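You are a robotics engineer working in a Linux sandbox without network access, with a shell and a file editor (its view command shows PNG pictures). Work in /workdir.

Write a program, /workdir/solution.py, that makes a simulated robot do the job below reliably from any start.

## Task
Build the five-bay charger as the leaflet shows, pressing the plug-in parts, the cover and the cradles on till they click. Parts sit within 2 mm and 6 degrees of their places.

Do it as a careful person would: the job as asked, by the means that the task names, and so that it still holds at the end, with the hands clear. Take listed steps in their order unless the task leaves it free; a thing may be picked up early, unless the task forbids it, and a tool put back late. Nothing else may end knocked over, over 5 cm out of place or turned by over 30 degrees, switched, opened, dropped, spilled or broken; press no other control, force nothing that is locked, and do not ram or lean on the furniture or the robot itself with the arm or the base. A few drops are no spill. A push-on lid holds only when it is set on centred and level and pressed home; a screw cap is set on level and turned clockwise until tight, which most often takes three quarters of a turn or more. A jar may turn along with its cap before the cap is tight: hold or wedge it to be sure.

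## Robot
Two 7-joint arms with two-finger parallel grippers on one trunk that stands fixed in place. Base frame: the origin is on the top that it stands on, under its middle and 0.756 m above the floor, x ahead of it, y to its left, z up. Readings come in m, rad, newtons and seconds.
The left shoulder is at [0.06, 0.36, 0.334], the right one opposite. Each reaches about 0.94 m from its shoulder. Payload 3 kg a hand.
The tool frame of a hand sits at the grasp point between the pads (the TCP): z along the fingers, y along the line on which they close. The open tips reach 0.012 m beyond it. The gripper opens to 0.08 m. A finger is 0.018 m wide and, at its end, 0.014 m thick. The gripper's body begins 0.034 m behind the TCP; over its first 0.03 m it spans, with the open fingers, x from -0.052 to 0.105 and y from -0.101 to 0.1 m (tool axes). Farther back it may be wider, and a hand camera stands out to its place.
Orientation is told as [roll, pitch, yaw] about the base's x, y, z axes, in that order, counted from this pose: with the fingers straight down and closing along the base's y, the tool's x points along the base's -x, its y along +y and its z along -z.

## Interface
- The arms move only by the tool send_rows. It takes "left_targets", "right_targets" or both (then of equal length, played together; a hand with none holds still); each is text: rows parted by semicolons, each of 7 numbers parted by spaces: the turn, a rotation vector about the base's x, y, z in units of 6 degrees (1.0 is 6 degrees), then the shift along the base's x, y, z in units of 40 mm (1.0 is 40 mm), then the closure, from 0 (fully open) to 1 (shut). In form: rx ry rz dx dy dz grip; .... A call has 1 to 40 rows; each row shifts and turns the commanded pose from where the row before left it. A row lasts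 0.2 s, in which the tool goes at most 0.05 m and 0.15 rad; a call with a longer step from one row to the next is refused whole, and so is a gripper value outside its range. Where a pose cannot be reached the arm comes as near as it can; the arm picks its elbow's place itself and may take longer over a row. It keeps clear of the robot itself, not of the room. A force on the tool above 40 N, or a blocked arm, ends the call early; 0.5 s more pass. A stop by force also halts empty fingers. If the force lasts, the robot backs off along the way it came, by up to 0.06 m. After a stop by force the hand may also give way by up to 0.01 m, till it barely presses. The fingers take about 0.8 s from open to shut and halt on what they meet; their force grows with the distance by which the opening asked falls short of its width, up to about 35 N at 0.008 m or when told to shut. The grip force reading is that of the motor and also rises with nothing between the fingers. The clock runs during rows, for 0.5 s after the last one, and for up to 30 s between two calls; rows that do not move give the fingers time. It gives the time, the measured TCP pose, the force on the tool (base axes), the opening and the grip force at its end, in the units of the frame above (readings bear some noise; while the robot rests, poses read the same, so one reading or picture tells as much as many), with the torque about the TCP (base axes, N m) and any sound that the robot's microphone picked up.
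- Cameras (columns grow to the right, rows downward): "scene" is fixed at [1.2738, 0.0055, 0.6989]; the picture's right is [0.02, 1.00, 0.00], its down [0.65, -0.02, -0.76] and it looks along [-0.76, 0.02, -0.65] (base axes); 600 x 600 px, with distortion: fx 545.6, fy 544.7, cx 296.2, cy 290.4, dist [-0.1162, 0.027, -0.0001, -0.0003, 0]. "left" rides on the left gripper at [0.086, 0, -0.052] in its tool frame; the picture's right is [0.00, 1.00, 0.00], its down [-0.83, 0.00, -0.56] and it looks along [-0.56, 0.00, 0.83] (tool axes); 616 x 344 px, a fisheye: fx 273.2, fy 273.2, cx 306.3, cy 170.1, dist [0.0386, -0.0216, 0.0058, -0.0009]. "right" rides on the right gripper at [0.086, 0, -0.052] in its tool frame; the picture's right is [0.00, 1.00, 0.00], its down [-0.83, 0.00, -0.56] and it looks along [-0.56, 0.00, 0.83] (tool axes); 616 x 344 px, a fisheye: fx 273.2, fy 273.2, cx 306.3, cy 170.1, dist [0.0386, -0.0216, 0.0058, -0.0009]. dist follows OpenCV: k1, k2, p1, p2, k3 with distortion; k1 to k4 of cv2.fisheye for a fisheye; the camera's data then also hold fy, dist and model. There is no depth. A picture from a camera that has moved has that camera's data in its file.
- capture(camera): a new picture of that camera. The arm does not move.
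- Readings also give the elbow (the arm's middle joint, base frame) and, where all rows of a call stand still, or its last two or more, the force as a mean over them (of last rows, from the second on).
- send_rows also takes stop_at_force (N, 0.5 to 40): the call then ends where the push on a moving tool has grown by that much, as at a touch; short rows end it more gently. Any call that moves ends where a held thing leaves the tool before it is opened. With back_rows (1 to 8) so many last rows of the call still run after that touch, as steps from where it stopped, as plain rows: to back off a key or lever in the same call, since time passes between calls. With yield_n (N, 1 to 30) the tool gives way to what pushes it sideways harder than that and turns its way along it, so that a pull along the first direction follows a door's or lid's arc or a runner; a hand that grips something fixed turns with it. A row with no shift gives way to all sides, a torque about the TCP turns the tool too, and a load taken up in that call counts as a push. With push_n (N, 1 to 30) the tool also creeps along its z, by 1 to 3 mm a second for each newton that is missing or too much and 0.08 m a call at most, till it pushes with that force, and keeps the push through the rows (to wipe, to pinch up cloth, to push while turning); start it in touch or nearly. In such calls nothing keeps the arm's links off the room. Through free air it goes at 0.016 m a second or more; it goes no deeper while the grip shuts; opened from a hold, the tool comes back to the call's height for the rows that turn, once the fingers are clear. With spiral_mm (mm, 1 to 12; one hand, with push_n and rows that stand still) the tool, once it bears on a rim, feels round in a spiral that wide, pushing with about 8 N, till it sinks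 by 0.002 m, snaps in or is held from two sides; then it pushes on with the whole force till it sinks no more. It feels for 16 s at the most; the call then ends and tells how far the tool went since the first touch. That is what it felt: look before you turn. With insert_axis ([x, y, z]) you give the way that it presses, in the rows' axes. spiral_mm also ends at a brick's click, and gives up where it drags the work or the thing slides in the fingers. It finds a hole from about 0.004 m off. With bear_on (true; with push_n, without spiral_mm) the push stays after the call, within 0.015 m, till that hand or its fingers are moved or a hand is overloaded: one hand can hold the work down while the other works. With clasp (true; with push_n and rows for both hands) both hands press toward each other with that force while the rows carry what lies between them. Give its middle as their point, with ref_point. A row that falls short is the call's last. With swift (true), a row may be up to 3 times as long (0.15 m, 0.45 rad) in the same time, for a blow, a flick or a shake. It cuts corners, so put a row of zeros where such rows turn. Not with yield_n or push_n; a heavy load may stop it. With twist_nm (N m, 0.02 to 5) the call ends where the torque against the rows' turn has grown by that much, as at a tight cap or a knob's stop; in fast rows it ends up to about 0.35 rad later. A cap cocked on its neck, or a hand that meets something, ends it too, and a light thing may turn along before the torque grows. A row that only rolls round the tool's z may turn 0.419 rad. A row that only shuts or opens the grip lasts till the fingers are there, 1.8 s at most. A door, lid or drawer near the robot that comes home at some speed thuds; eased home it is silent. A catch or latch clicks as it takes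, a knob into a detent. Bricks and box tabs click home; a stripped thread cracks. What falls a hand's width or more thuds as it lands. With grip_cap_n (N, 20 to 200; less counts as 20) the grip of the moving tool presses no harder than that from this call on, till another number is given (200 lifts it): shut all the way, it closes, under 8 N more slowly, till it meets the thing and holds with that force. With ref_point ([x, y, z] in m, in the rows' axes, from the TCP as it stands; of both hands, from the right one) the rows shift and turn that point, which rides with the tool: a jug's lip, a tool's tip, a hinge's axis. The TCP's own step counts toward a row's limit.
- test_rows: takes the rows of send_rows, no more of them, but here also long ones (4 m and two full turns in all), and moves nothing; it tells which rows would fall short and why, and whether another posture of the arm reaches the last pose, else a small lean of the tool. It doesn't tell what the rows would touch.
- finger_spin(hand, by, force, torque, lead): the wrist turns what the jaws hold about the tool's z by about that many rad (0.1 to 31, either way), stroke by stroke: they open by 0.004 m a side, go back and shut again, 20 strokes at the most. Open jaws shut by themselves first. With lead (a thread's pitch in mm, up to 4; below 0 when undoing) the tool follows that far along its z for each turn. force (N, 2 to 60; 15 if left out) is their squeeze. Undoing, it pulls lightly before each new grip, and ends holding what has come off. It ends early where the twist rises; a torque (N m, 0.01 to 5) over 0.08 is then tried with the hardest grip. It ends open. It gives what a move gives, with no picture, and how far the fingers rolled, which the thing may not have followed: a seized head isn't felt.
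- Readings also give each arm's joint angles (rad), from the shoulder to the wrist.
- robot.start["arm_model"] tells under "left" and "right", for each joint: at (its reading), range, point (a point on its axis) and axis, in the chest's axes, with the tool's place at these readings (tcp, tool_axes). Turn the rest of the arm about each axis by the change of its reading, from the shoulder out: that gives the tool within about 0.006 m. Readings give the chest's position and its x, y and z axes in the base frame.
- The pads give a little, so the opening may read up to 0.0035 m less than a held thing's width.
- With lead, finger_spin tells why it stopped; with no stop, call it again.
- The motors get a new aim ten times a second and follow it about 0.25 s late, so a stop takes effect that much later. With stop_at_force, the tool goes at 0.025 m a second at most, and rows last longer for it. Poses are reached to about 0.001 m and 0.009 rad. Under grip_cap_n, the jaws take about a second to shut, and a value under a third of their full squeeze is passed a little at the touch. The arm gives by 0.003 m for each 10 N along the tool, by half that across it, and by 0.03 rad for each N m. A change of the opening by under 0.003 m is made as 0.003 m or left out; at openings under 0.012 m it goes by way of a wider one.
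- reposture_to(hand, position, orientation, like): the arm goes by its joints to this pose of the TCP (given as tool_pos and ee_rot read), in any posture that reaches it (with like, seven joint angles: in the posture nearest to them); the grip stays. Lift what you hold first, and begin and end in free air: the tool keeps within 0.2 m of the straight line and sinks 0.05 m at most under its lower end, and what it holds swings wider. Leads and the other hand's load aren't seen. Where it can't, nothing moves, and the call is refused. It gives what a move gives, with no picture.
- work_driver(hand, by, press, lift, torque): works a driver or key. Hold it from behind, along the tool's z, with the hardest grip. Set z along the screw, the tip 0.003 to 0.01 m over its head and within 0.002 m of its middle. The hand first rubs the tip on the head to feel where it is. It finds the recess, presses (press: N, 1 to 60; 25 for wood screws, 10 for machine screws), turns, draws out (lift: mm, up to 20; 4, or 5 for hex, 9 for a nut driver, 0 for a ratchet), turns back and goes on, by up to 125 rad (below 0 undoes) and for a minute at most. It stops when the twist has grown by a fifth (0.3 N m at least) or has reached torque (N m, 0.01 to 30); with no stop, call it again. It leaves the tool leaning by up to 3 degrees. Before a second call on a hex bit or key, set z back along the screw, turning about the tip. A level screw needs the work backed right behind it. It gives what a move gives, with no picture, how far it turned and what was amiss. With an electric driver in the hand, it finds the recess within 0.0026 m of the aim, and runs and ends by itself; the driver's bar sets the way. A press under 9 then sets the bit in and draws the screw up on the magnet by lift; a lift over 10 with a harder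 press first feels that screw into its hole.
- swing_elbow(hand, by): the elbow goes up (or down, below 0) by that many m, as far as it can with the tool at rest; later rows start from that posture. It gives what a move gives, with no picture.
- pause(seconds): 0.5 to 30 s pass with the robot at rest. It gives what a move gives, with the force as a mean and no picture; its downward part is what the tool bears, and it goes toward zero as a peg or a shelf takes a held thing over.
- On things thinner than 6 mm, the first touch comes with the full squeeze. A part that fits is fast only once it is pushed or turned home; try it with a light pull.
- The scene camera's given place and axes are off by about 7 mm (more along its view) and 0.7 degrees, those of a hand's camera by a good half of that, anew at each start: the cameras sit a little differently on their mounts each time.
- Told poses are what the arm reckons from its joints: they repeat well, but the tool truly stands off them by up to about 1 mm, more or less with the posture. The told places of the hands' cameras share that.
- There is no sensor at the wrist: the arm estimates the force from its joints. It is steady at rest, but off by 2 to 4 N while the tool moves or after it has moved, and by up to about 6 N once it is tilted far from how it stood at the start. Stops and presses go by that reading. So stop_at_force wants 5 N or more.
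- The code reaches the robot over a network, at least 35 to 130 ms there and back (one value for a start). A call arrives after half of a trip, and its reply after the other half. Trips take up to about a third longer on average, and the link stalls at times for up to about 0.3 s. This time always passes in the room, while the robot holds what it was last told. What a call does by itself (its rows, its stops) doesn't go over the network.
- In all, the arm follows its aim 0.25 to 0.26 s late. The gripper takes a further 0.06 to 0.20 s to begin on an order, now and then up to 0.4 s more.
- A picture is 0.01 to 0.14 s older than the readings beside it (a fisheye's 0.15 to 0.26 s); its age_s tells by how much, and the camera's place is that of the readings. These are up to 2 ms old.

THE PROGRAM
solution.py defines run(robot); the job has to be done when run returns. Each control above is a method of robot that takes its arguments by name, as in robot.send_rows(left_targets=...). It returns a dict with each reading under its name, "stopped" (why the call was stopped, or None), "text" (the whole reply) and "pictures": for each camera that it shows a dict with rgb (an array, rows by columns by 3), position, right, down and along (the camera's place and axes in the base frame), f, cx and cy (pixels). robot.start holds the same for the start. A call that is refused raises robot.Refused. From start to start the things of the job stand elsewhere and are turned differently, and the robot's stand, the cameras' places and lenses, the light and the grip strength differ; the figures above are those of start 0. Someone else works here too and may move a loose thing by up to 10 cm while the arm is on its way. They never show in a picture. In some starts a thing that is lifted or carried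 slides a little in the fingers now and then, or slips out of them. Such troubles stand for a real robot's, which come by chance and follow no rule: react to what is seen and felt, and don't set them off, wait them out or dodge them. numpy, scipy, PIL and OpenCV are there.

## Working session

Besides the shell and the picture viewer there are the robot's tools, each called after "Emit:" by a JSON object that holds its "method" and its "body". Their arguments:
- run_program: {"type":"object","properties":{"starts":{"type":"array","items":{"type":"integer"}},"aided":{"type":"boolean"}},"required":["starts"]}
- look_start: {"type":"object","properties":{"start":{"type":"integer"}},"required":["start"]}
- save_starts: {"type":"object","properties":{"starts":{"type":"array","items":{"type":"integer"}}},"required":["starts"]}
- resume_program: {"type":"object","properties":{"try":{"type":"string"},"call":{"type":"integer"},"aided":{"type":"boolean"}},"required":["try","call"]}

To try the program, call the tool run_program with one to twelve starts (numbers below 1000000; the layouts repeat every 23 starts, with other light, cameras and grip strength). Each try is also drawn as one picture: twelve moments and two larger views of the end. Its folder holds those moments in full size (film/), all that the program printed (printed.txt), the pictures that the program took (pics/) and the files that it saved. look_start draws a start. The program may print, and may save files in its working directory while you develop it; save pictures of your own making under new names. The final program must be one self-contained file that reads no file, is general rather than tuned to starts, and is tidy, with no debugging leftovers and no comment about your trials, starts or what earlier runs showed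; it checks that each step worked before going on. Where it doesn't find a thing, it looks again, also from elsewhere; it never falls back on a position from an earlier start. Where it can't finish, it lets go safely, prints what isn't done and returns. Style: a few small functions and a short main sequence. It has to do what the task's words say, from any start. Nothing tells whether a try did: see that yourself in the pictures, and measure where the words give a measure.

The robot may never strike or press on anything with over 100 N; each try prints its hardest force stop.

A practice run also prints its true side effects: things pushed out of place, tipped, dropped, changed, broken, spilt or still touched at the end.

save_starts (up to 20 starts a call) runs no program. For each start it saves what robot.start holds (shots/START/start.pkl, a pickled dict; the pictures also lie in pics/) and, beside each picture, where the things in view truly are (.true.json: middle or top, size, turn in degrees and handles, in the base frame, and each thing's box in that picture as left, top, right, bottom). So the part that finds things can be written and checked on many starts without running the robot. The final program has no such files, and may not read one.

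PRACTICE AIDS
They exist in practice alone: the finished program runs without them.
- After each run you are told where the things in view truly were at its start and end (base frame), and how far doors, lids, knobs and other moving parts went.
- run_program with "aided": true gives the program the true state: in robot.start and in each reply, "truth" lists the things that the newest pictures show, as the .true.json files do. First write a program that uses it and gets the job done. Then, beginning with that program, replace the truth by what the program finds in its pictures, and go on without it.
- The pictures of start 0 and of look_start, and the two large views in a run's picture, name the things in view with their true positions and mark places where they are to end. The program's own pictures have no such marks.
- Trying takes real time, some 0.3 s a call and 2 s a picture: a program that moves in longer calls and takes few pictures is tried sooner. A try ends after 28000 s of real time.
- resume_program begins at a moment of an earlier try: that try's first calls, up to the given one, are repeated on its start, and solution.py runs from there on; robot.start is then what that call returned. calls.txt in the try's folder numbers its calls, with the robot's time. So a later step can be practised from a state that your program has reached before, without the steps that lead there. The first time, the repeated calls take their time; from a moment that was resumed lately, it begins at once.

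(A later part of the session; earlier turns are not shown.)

```bash
cd /workdir && sed -n 1,520p solution.py
```

```text
"""Build the five-bay charger.

Lengths are in mm, angles in rad, and poses are 4 x 4 matrices. Every thing is a union of
boxes, which serves both to find it in the pictures and to keep the hands clear of it.
"""
import collections
import contextlib
import functools
import itertools

import cv2
import numpy as np
from scipy.ndimage import gaussian_filter, grey_opening
from scipy.optimize import least_squares
from scipy.spatial import ConvexHull
from scipy.spatial.transform import Rotation

X, Y, Z = np.eye(3)
DEG = np.pi / 180
inv, norm = np.linalg.inv, np.linalg.norm


# ---------------------------------------------------------------- geometry

def pose(place=(0, 0, 0), turn=(0, 0, 0)):
    """A pose from a place and a rotation vector or matrix."""
    out = np.eye(4)
    turn = np.asarray(turn, float)
    out[:3, :3] = turn if turn.ndim == 2 else cv2.Rodrigues(turn)[0]
    out[:3, 3] = place
    return out


def apply(frame, points):
    return np.asarray(points, float) @ frame[:3, :3].T + frame[:3, 3]


def nudged(frame, step):
    """The pose turned about its own origin by step[:3] and shifted by step[3:]."""
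    return pose(frame[:3, 3] + step[3:], pose(turn=step[:3])[:3, :3] @ frame[:3, :3])


def offset(start, end):
    """The step that nudges one pose into another."""
    turn = Rotation.from_matrix(end[:3, :3] @ start[:3, :3].T).as_rotvec()
    return np.r_[turn, end[:3, 3] - start[:3, 3]]


def raised(frame, height):
    return pose(Z * height) @ frame


def levelled(frame):
    return pose(frame[:3, 3], Z * np.arctan2(frame[1, 0], frame[0, 0]))


def unit(vectors):
    return vectors / (norm(vectors, axis=-1, keepdims=True) + 1e-12)


def box(half_x, half_y, bottom, top, x=0, y=0):
    return [[(x - half_x, x + half_x), (y - half_y, y + half_y), (bottom, top)]]


def ring(half_x, half_y, wall, bottom, top, x=0, y=0):
    """Four walls round an opening of the given half size."""
    return [part for side in (-1, 1) for part in
            box(wall / 2, half_y + wall, bottom, top, x + side * (half_x + wall / 2), y)
            + box(half_x + wall, wall / 2, bottom, top, x, y + side * (half_y + wall / 2))]


def distance(boxes, points):
    """Signed distance from each point to the nearest box."""
    flat = np.ascontiguousarray(points.reshape(-1, 3).T)
    beyond = np.maximum(boxes[:, :, :1] - flat, flat - boxes[:, :, 1:])
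    return (norm(np.maximum(beyond, 0), axis=1) + np.minimum(beyond.max(1), 0)).min(0).reshape(points.shape[:-1])


def blocked(boxes, eye, points):
    """Whether a box lies between the eye and each point."""
    sight = points - eye
    length = norm(sight, axis=1, keepdims=True)
    pace = (length / np.where(abs(sight) < 1e-9, 1e-9, sight)).astype(np.float32)
    enter, leave = 0, (length - 0.3).astype(np.float32)
    for axis in range(3):
        low, high = ((boxes[:, axis] + (0.03, -0.03) - eye[axis]).T.astype(np.float32))[:, None] * pace[:, axis, None]
        enter, leave = np.maximum(enter, np.minimum(low, high)), np.minimum(leave, np.maximum(low, high))
    return (enter < leave).any(1)


def edges_of(boxes, density):
    """Points on the outer edges of a union of boxes, each with the spans of its two faces."""
    found = []
    for limits, axis in itertools.product(boxes, range(3)):
        count = int(np.ceil(np.ptp(limits[axis]) ** 0.6 * density))
        spans = list(limits)
        spans[axis] = limits[axis, 0] + (np.arange(count) + 0.5) / count * np.ptp(limits[axis])
        found += [(*point, axis) for point in itertools.product(*spans)]
    found = np.unique(np.round(found, 3), axis=0)
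    points, ways = found[:, :3], np.eye(3)[found[:, 3].astype(int)]
    quarters = np.array([np.stack([a * np.roll(ways, 1, 1), b * np.roll(ways, 2, 1)], 1)
                         for a in (-1, 1) for b in (-1, 1)])
    probes = points + 0.02 * quarters.sum(2) + 0.011 * ways
    solid = distance(boxes, probes) < 0
    outer = np.flatnonzero(solid.sum(0) == 1)
    quarter = solid.argmax(0)[outer]
    faces, inside = quarters[quarter, outer], probes[quarter, outer]
    goes_on = [distance(boxes, inside[:, None] + faces * reach) < 0 for reach in np.arange(0.25, 10, 0.5)]
    return points[outer], faces * np.cumprod(goes_on, 0).sum(0)[..., None] / 2


def skin_of(boxes, step):
    """Points spread over the faces of boxes."""
    points = []
    for limits in boxes:
        axes = [np.linspace(*span, int(np.ceil(np.ptp(span) / step)) + 1) for span in limits]
        grid = np.stack(np.meshgrid(*axes), -1).reshape(-1, 3)
        points.append(grid[distance(limits[None], grid) > -1e-6])
    return np.concatenate(points)


# ---------------------------------------------------------------- the kit

SIGHTS = unit(skin_of(np.array(box(3, 3, -3, 3)), 1.2))


class Shape:
    """Pieces, whose edges show in a picture, and plain boxes, which only take up room."""

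    def __init__(self, name, pieces, plain=(), density=2.0, corners=None, bevel=0.0, colour=None):
        self.name, self.bevel, self.colour = name, bevel, colour
        self.boxes = np.array(sum(pieces, []) + list(plain), float)
        self.points, self.faces = map(np.concatenate, zip(*(edges_of(np.array(p, float), density) for p in pieces)))
        if corners:
            inset = corners - abs(self.points[:, :2])
            sharp = ~((inset > -0.2) & (inset < 5)).all(1)
            self.points, self.faces = self.points[sharp], self.faces[sharp]
        self.low, self.high = self.boxes[:, :, 0].min(0), self.boxes[:, :, 1].max(0)
        self.bounds = np.c_[self.low, self.high][None]
        self.middle, self.radius = (self.low + self.high) / 2, float(norm(self.high - self.low)) / 2

    def outlines(self):
        """For each of the SIGHTS, 60 of the edge points that show from there."""
        shown = [np.flatnonzero(~blocked(self.boxes, self.middle + sight * 8 * self.radius, self.points))
                 for sight in SIGHTS]
        return np.array([points[np.linspace(0, len(points) - 1, 60).astype(int)] for points in shown])


class Part(Shape):
    """A shape to be built in.

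    ups are its directions that may point up where it lies, rests those it may be set down with.
    Each of its handles is a box and the axes to grip it along. It goes depth mm into its
    seats on the shape called host, and snaps tells whether it must then be pressed till it clicks.
    """

    def __init__(self, name, colour, pieces, plain=(), *, ups, rests, handles, host, seats, depth,
                 snaps=False, twofold=False, **options):
        super().__init__(name, pieces, plain, colour=colour, **options)
        self.ups, self.rests, self.handles = unit(np.array(ups, float)), rests, handles
        self.host, self.seats, self.depth, self.snaps = host, [pose(seat) for seat in seats], depth, snaps
        self.twins = [pose(turn=Z * turn) for turn in (0, np.pi)[:1 + twofold]]
        self.overlook = 190 if self.radius > 100 else 110  # the height from which a camera measures it well
        self.solid = Shape(name, [self.bounds.tolist()], density=0.01, colour=colour)
        skin = np.unique(skin_of(self.boxes, min(6, self.radius / 4)).round(1), axis=0)
        sides = ConvexHull(skin).equations
        self.hull = skin[(skin @ sides[:, :3].T + sides[:, 3]).max(1) > -0.1]
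        self.core = skin_of(self.boxes[:1] @ [(0.7, 0.3), (0.3, 0.7)], self.radius / 4)


class Thing:
    """A shape in a pose, and how sure the pictures are of it."""

    def __init__(self, shape, frame=np.eye(4)):
        self.shape, self.pose, self.merit = shape, frame, 1.0

    @property
    def middle(self):
        return apply(self.pose, self.shape.middle)


SIDES = (-1, 1)
BAYS = (-92, -46, 0, 46, 92)
NESTS = list(itertools.product((180, 238, 296), (-15, 45)))

# The kit's frame: origin on the tray under the middle of the base, x towards the inlet's notch.
BASE = Shape("base", [
    box(1.25, 29, 0, 20, -123.75) + box(125, 29, 0, 2.5) + box(5.5, 8, 0, 5, 119.5)
    + [b for s in SIDES for b in box(125, 1.25, 0, 20, 0, s * 27.75) + box(1.25, 10.5, 0, 20, 123.75, s * 18.5)]],
    [b for s in SIDES for b in ring(35.4, 8.4, 1.5, 0, 5.5, s * 50) + box(3.5, 3.5, 0, 13, s * 103, 14)
     + box(3.5, 3.5, 0, 13, s * 103, -14) + box(1.8, 1.8, 0, 19, s * 103, -14)], 1.0, (125, 29), colour="black")
FITTINGS = Shape("stops, nests and rails on the tray", [
    [b for s in SIDES for t in SIDES
     for b in box(10.8, 3.7, 0, 7.7, s * 122.85, t * 33.9) + box(3.7, 10.8, 0, 7.7, s * 129.95, t * 26.8)],
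    [b for x, y in NESTS for b in ring(6, 4, 4, 0, 8, x, y)]],
    [b for s in SIDES for b in box(3, 26, 0, 8, s * 70, 93) + box(3, 36, 0, 4, s * 69, 177)], 1.0, colour="black")
TRAY = Shape("tray", [box(349.3, 149.25, -9, 0, 0, 75)], density=1)
LANDMARKS = (BASE, FITTINGS, TRAY)
LEAFLET = Shape("leaflet", [box(210, 152, -2, 0, 0, 152)], density=1)
TABLE = Shape("table", [box(2000, 2000, -500, -9)], density=0.01)
OUT_OF_BOUNDS = Shape("space off the table's corner", [box(400, 400, 0, 2000, -930, -640)], density=0.01)
STAND = Shape("the arms' feet and the pole between them", [box(55, 55, 0, 1200)],
              [b for s in SIDES for half in ((110, 60), (90, 90), (60, 110)) for b in box(*half, 0, 200, 60, s * 360)],
              density=0.01)

INLET = Part("power inlet", "blue",
             [box(4.08, 11, 0, 14.5, -2.92) + box(1.25, 11, 0, 14.5, 5.75) + box(7, 7.7, 0, 14.5)],
             ups=[Z, X, -X, Y], rests=[Z, X, -X, Y, -Y], handles=[(box(7, 11, 0, 14.5), [X, Y, Z])],
             host=BASE, seats=[(120.9, 0, 5)], depth=15)
BAR = Part("ballast bar", "grey", [box(35, 8, 0, 10)],
           ups=[Z, Y], rests=[Z, Y], handles=[(box(35, 8, 0, 10), [X, Y, Z])],
           host=BASE, seats=[(s * 50, 0, 2.5) for s in SIDES], depth=3, twofold=True)
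BOARD = Part("circuit board", "green",
             [box(109, 20, 0, 1.6), box(7.3, 5.3, 1.6, 8.6, -23, -11)] + [box(7.3, 5.3, 1.6, 8.6, x, 6) for x in BAYS],
             ups=[Z], rests=[], handles=[(box(7.3, 5.3, 1.6, 8.6, 0, 6), [X])],
             host=BASE, seats=[(0, 0, 13)], depth=6, density=1.2)
MODULE = Part("controller module", "grey", [box(11, 7, 0, 8), box(5, 3, -5, 0)], box(4, 2, -6, 0),
              ups=[Z, -Z, Y, X, (0, 6, 4.8), (6, 0, 6.8)], rests=[X, -X, Y, -Y, -Z],
              handles=[(box(11, 7, 0, 8), [X, Y])],
              host=BOARD, seats=[(-23, -11, 21.6)], depth=6, snaps=True, twofold=True, bevel=0.22)
BLOCK = Part("contact block", "orange",
             [box(7, 6, 0, 10), box(5, 3, -5, 0), box(0.7, 0.7, 10, 18.3, -3.25) + box(0.7, 0.7, 10, 18.3, 3.25)],
             box(4, 2, -6, 0), ups=[Y, X, Z], rests=[Y, -Y, X, -X],
             handles=[(box(7, 6, 0, 10), [X, Y]), (box(4, 0.7, -6, 18.3), [Z])],
             host=BOARD, seats=[(x, 6, 21.6) for x in BAYS], depth=6, snaps=True, twofold=True, bevel=0.22)
COVER = Part("cover", "grey",
             [ring(122.5, 26.5, 2.5, 0, 16) + [b for x in BAYS for b in ring(14, 18, 10, 14, 16, x)]
              + [b for s in SIDES for b in box(5, 28, 14, 16, s * 119)]],
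             [b for s in SIDES for b in box(120, 0.7, -4, 0, 0, s * 25.5)],
             ups=[Z], rests=[], handles=[(box(32, 10, 14, 16), [X]), (box(10, 29, 0, 16), [Y])],
             host=BASE, seats=[(0, 0, 20)], depth=4, snaps=True, density=1.2, corners=(125, 29))
STRIPE = np.linspace((-105, -26, 16), (105, -26, 16))  # the green line along the front of the cover
CRADLE = Part("cradle", "black", [ring(16.5, 21.5, 2.5, 0, 12.5) + box(19, 24, 0, 2) + box(16, 1.25, 0, 23, 0, 22.75)],
              box(13.7, 17.7, -6, 0), ups=[Z, X, -X, Y, -Y, (0, 1, -4.4)], rests=[Z, X, -X, Y, -Y],
              handles=[(box(19, 24, 0, 12.5), [X, Y])],
              host=COVER, seats=[(x, 0, 36) for x in BAYS], depth=6, snaps=True, corners=(19, 24))

# The hand, in the tool's frame; a finger's frame lies on its pad.
MOUNT = pose((86, 0, -52), -Y * 34.16 * DEG) @ pose(turn=Z * 90 * DEG)
FINGER = Shape("finger", [box(8.85, 4.75, -5.6, 9.4, 0, 4.75), box(8.85, 2.4, -5.6, 9.4, 0, 11.9)],
               box(5, 7, 9.4, 11.5, 0, 7.2) + box(9.5, 6, -15, -6.5, 0, 15) + box(10.5, 7, -36, -15, 0, 20))
PALM = Shape("palm", [box(14, 101, -50, -34) + box(21, 102, -70, -50) + box(28, 103, -100, -70)
                      + box(15, 16, -82, -45, -37) + box(40, 12, -100, -70, 60)], density=0.01)
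CLAW = Shape("room that a finger takes", [box(8.75, 7.25, -6.5, 12, 0, 7.25)], FINGER.boxes[-2:].tolist(), 0.01)
CAMERA = Shape("camera", [box(12, 12, -25, -1)], density=0.01)


def fingers(opening, shape=CLAW):
    return [Thing(shape, pose(turn=Z * turn) @ pose(Y * opening / 2)) for turn in (0, np.pi)]


def placed(frame, things):
    return [Thing(thing.shape, frame @ thing.pose) for thing in things]


WRIST = [Thing(PALM), Thing(CAMERA, MOUNT)]


def gaps(points, things, limit):
    """The distance from each point to the nearest of the things, or the limit if that is less."""
    found = np.full(points.shape[:-1], float(limit))
    for thing in things:
        local = apply(inv(thing.pose), points)
        near = distance(thing.shape.bounds, local) < limit
        found[near] = np.minimum(found[near], distance(thing.shape.boxes, local[near]))
    return found


def room_for(riders, frames, things, limit):
    """For each frame, the least gap between the things and those that ride on it, or the limit if that is less."""
    boxes = frames[:, None] @ [rider.pose @ pose(limits.mean(1)) for rider in riders for limits in rider.shape.boxes]
    halves = np.concatenate([np.ptp(rider.shape.boxes, axis=2) / 2 for rider in riders])
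    found = np.full(len(frames), float(limit))
    centres, radii = boxes[..., :3, 3].copy(), norm(halves, axis=1) + limit
    for thing in things:
        back, sizes = inv(thing.pose), np.ptp(thing.shape.boxes, axis=2) / 2
        frame, n = np.nonzero(distance(thing.shape.bounds, apply(back, centres)) < radii)
        local = back @ boxes[frame, n]
        spans, middles = local[:, :3, :3] * halves[n, None], thing.shape.boxes.mean(2)
        b, a = np.nonzero(np.all([abs(local[:, i, 3] - middles[:, i, None]) - sizes[:, i, None]
                                  < abs(spans[:, i]) @ np.ones(3) + limit for i in range(3)], 0))
        own = local[a, :3, :3].mT
        axes = unit(np.hstack([own, own * 0 + np.eye(3)] + [own @ np.cross(np.eye(3), axis) for axis in (X, Y, Z)]))
        gap = abs(axes @ (local[a, :3, 3] - middles[b])[..., None]) - abs(axes) @ sizes[b, :, None]
        np.minimum.at(found, frame[a], (gap[..., 0] - abs(axes @ spans[a]) @ np.ones(3)).max(1))
    return found


# ---------------------------------------------------------------- fitting shapes to pictures

NEAR = (6, 4, 3, 2, 2, 1.5, 1.5)
WIDE = (16, 14, 12, 10, 8, 6) + NEAR


def told_pose(picture):
    left, _, right = np.linalg.svd(np.c_[picture["right"], picture["down"], picture["along"]])
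    return pose(np.array(picture["position"]) * 1000, left @ right)


class View:
    """A picture, the pose of its camera, and the parts of the hand that stand in front of it."""

    def __init__(self, picture, frame, own=()):
        self.picture, self.pose, self.own, self.grains = picture, frame, list(own), {}
        self.light = cv2.GaussianBlur((picture["rgb"] / np.float32(255)) ** 2.2, (0, 0), 0.7)
        self.image = 255 * self.light ** (1 / 2.2)
        self.focus = np.array([picture["f"], picture["fy"]])
        self.centre = np.array([picture["cx"], picture["cy"]])
        self.fisheye = picture["model"] == "fisheye"
        self.bend = np.array(picture["dist"])[[3, 2, 1, 0] if self.fisheye else [4, 1, 0]]

    @property
    def eye(self):
        return self.pose[:3, 3]

    def project(self, points):
        local = (points - self.eye) @ self.pose[:3, :3]
        aside = np.hypot(local[..., 0], local[..., 1]) + 1e-9
        angle = np.arctan2(aside, local[..., 2])
        angle = np.minimum(angle, 1.7) if self.fisheye else np.tan(np.minimum(angle, 0.9))
        radius = angle * np.polyval(np.r_[self.bend, 1], angle ** 2)
        return local[..., :2] * (radius / aside)[..., None] * self.focus + self.centre

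    def slope(self, points):
        """The pixels of points, and how they move per mm."""
        pixels = self.project(points)
        return pixels, np.stack([self.project(points + axis * 0.01) - pixels for axis in (X, Y, Z)], -1) * 100

    def grain(self, blur):
        """At each pixel, the doubled angle across an edge as a complex number, of size near 1 if the edge is clear."""
        blur = 1.5 ** max(-1, round(np.log(blur) / np.log(1.5)))
        if blur not in self.grains:
            image = cv2.GaussianBlur(self.image, (0, 0), blur)
            down, right = np.gradient(image * (1 + blur), axis=(0, 1))
            doubled = (right + 1j * down) ** 2
            self.grains[blur] = doubled.sum(2) / (abs(doubled).sum(2) + (4 + 0.1 * image.mean(2)) ** 2)
        return self.grains[blur]

    def sees(self, points, things):
        """Whether each point lies in the picture, hidden by none of the things."""
        pixels = self.project(points)
        seen = (pixels > 6).all(1) & (pixels < np.array(self.image.shape[1::-1]) - 7).all(1)
        if self.fisheye:
            seen &= norm(pixels - self.centre, axis=1) < 280
        for thing in placed(self.pose, self.own) + list(things):
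            near = np.flatnonzero(seen)
            near = near[norm(np.cross(unit(points[near] - self.eye), thing.middle - self.eye), axis=1)
                        < thing.shape.radius]
            if len(near):
                back = inv(thing.pose)
                seen[near] = ~blocked(thing.shape.boxes, apply(back, self.eye), apply(back, points[near]))
        return seen

    def facing(self, thing):
        """For each of the thing's edge points, how many of its two faces are turned to the camera."""
        sight = thing.shape.points - apply(inv(thing.pose), self.eye)
        return (np.einsum("nfj,nj->nf", thing.shape.faces, sight) > 0).sum(1)

    def edges(self, thing, others=()):
        """The thing's edge points that show here, bar those that a thin face crowds against another edge."""
        points, faces = apply(thing.pose, thing.shape.points), thing.shape.faces @ thing.pose[:3, :3].T
        slope, facing = self.slope(points)[1], self.facing(thing)
        along = np.einsum("nij,nj->ni", slope, unit(np.cross(faces[:, 0], faces[:, 1])))
        width = abs(np.einsum("ni,nij,nfj->nf", unit(along)[:, ::-1] * (1, -1), slope, faces))
        clear = (facing == 1) | ((facing == 2) & (width.min(1) > 3.5))
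        chosen = np.flatnonzero(clear & (norm(along, axis=1) > 0.2 * norm(slope, axis=(1, 2))))
        return chosen[self.sees(points[chosen], [thing] + [t for t in others if t is not thing])]

    def match(self, thing, chosen, reach):
        """For edge points: how their pixel moves with the pose, how far off the picture's edge is, its strength."""
        faces = thing.shape.faces[chosen]
        points = apply(thing.pose, thing.shape.points[chosen] + thing.shape.bevel * unit(faces).sum(1))
        pixels, slope = self.slope(points)
        along = unit(np.einsum("nij,nj->ni", slope, np.cross(faces[:, 0], faces[:, 1]) @ thing.pose[:3, :3].T))
        across = along[:, ::-1] * (1, -1)
        steps = np.arange(-np.ceil(reach) - 1.5, np.ceil(reach) + 1.6, 0.5)
        line = pixels[:, None] + across[:, None] * steps[:, None]
        profile = sum(sample(self.light, line + along[:, None] * shift) for shift in (-1.5, 0, 1.5)) / 3
        rise = norm(profile[:, 2:] - profile[:, :-2], axis=2)
        before, here, after = rise[:, :-2], rise[:, 1:-1], rise[:, 2:]
        contrast = ((here >= before) & (here > after)) * here / np.sqrt(abs(profile[:, 2:-2]).mean(2) + 0.005)
        best = np.arange(len(points)), (np.sqrt(contrast) * np.exp(-(steps[2:-2] / reach) ** 2)).argmax(1)
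        before, here, after, contrast = before[best], here[best], after[best], contrast[best]
        between = (after - before) / np.maximum(8 * here - 4 * (before + after), 1e-9)
        miss = steps[2:-2][best[1]] + (contrast > 0) * between
        return points, np.einsum("ni,nij->nj", across, slope), miss, contrast ** 2 / (contrast ** 2 + 0.05 ** 2)


def sample(image, pixels):
    return cv2.remap(image, pixels.astype(np.float32), None, cv2.INTER_CUBIC, borderMode=cv2.BORDER_REPLICATE)


def spread(turn, shift, axes=np.eye(3)):
    """The weight of a guessed pose that may be off by so many degrees and mm about and along the axes."""
    both = np.kron(np.eye(2), axes[:3, :3])
    return both @ np.diag(1 / np.r_[np.ones(3) * turn * DEG, np.ones(3) * shift] ** 2) @ both.T


def fit(sightings, frame, prior, others=(), reaches=NEAR):
    """Move a frame, and the things that ride on it, till their edges lie on those in the views.

    sightings are pairs of a view and a thing. Returns the frame and the weight of the evidence.
    """
    now, weight = frame, np.zeros((6, 6))
    for turn, reach in enumerate(reaches):
        moved = placed(now @ inv(frame), [thing for _, thing in sightings])
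        if turn % 3 == 0:
            still = [t for t in others if not any(t is thing for _, thing in sightings)]
            shown = [view.edges(thing, still + [t for (v, _), t in zip(sightings, moved) if v is view])
                     for (view, _), thing in zip(sightings, moved)]
        weight, drive = np.zeros((6, 6)), prior @ offset(now, frame)
        for (view, _), thing, chosen in zip(sightings, moved, shown):
            if len(chosen):
                points, pull, miss, strength = view.match(thing, chosen, reach)
                rows = np.c_[np.cross(points - now[:3, 3], pull), pull]
                trust = strength / (1 + (3 * miss / reach) ** 2) * (1.5 / reach) ** 2
                weight += rows.T @ (rows * trust[:, None])
                drive += rows.T @ (trust * miss)
        now = nudged(now, np.linalg.solve(weight + prior, drive))
    return now, weight


def anchor(view, marks, prior, others):
    """Correct the pose of a view's camera by things whose poses are known."""
    seen, _ = fit([(view, mark) for mark in marks], view.pose, prior, others)
    view.pose = view.pose @ inv(seen) @ view.pose


def agreement(thing, views, others=()):
    """The share of the thing's edges that the views show in place. Its far ends count most, faint creases least."""
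    marks, weights = [], []
    for view in views:
        chosen = view.edges(thing, others)
        if len(chosen):
            _, pull, miss, strength = view.match(thing, chosen, 2.5)
            left = miss
            for _ in range(3):  # the camera may stand a little off its reckoned place
                trust = strength * np.exp(-(left / 2) ** 2) / len(miss)
                left = miss - pull @ np.linalg.solve(pull.T * trust @ pull + 0.2 * np.eye(3), pull.T * trust @ miss)
            marks += list(np.sqrt(strength) * np.exp(-left ** 2))
            excuse = 0.75 * (view.facing(thing)[chosen] == 2) * (1 - strength)
            weights += list((400 + norm(thing.shape.points[chosen] - thing.shape.middle, axis=1) ** 2) * (1 - excuse))
    return np.dot(marks, weights) / (sum(weights) + 2500)


def likeness(shape, frames, shifts, views, blur):
    """A quick score for the shape in each of the frames, moved by each of that frame's shifts."""
    total = 0
    for view in views:
        sight = view.eye - frames[:, :3, 3] - frames[:, :3, :3] @ shape.middle
        chosen = shape.outlines[(np.einsum("na,nab->nb", sight, frames[:, :3, :3]) @ SIGHTS.T).argmax(1)]
        pixels, slope = view.slope(shape.points[chosen] @ frames[:, :3, :3].mT + frames[:, None, :3, 3])
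        ways = np.cross(shape.faces[:, 0], shape.faces[:, 1])[chosen] @ frames[:, :3, :3].mT
        along = (unit(np.einsum("npia,npa->npi", slope, ways)) @ (1, -1j)).astype(np.complex64)
        grain = np.pad(view.grain(blur * view.focus[0] / norm(sight[0])), 1)
        column, row = (np.clip(pixels[:, None, :, i] + shifts @ slope[:, :, i].mT + 1.5, 0, grain.shape[1 - i] - 1)
                       .astype(int) for i in (0, 1))
        total = total - (grain[row, column] @ along[..., None] ** 2)[..., 0].real / chosen.shape[1]
    return total / len(views)


def likeliest(shape, frames, shifts, views, blur, count=1):
    """The best few of those poses, no two of them turned nearly alike."""
    shifts = np.broadcast_to(shifts, (len(frames), *shifts.shape[-2:]))
    scores = np.concatenate([likeness(shape, frames[n:n + 50], shifts[n:n + 50], views, blur)
                             for n in range(0, len(frames), 50)])
    found = []
    for n in np.argsort(-scores.max(1)):
        if len(found) < count and all(norm(offset(frames[n], other)[:3]) > 20 * DEG for other in found):
            found.append(pose(shifts[n, scores[n].argmax()]) @ frames[n])
    return found


# ---------------------------------------------------------------- an arm

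# Balls round the right arm stretched straight up, from its shoulder: link, x, y, z, radius.
BALLS = np.array([(1, 0, 0, 130, 65), (1, 0, 0, 230, 60), (2, 82, -50, 316, 68), (2, 82, 50, 316, 68),
                  (3, 0, 0, 400, 60), (3, 0, 0, 470, 60), (4, 0, 45, 520, 55), (4, 0, 85, 580, 40),
                  (4, 0, 90, 635, 40), (4, 0, 72, 700, 58), (5, 0, 0, 700, 55), (5, -85, 0, 670, 52),
                  (5, -85, 0, 715, 52), (6, -88, 0, 770, 50), (6, -133, -45, 782, 30)])


class Trouble(Exception):
    """A step did not go as meant."""


class Arm:
    """An arm's kinematics, its latest readings and its simple moves."""

    def __init__(self, robot, side):
        self.robot, self.side, self.mount = robot, side, MOUNT
        self.load, self.width, self.source, self.clicked = [], 0, None, False
        model, chest = robot.start["arm_model"][side], np.array(robot.start["chest position"])
        self.limits = np.array(model["range"]).T
        self.axes, self.pivots = unit(np.array(model["axis"])), (model["point"] + chest) * 1000
        stretch = self.links(-np.array([model["at"]]))[0]
        self.axes = np.einsum("jab,jb->ja", stretch[:, :3, :3], self.axes)
        self.pivots = np.array([apply(link, pivot) for link, pivot in zip(stretch, self.pivots)])
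        self.stretched = stretch[-1] @ pose((model["tcp"] + chest) * 1000, np.transpose(model["tool_axes"]))
        self.balls = self.pivots[0] + BALLS[:, 1:4] * (1, 1 if side == "right" else -1, 1)
        self.parked = np.array([0.35 if side == "right" else 0, -0.3, 0, 1.5, 0, 1.94, 0])
        self.read(robot.start)
        self.jaws = min(self.opening, 80)

    def links(self, joints):
        """For each posture, how each link has moved from the stretched arm."""
        moves = np.tile(np.eye(4), (len(joints), 7, 1, 1))
        for j, (axis, pivot) in enumerate(zip(self.axes, self.pivots)):
            cross, angle = np.cross(np.eye(3), axis), joints[:, j, None, None]
            moves[:, j, :3, :3] += np.sin(angle) * cross + (1 - np.cos(angle)) * (cross @ cross)
            moves[:, j, :3, 3] = pivot - moves[:, j, :3, :3] @ pivot
            if j:
                moves[:, j] = moves[:, j - 1] @ moves[:, j]
        return moves

    def tools(self, joints):
        return self.links(joints)[:, -1] @ self.stretched

    def body(self, joints):
```

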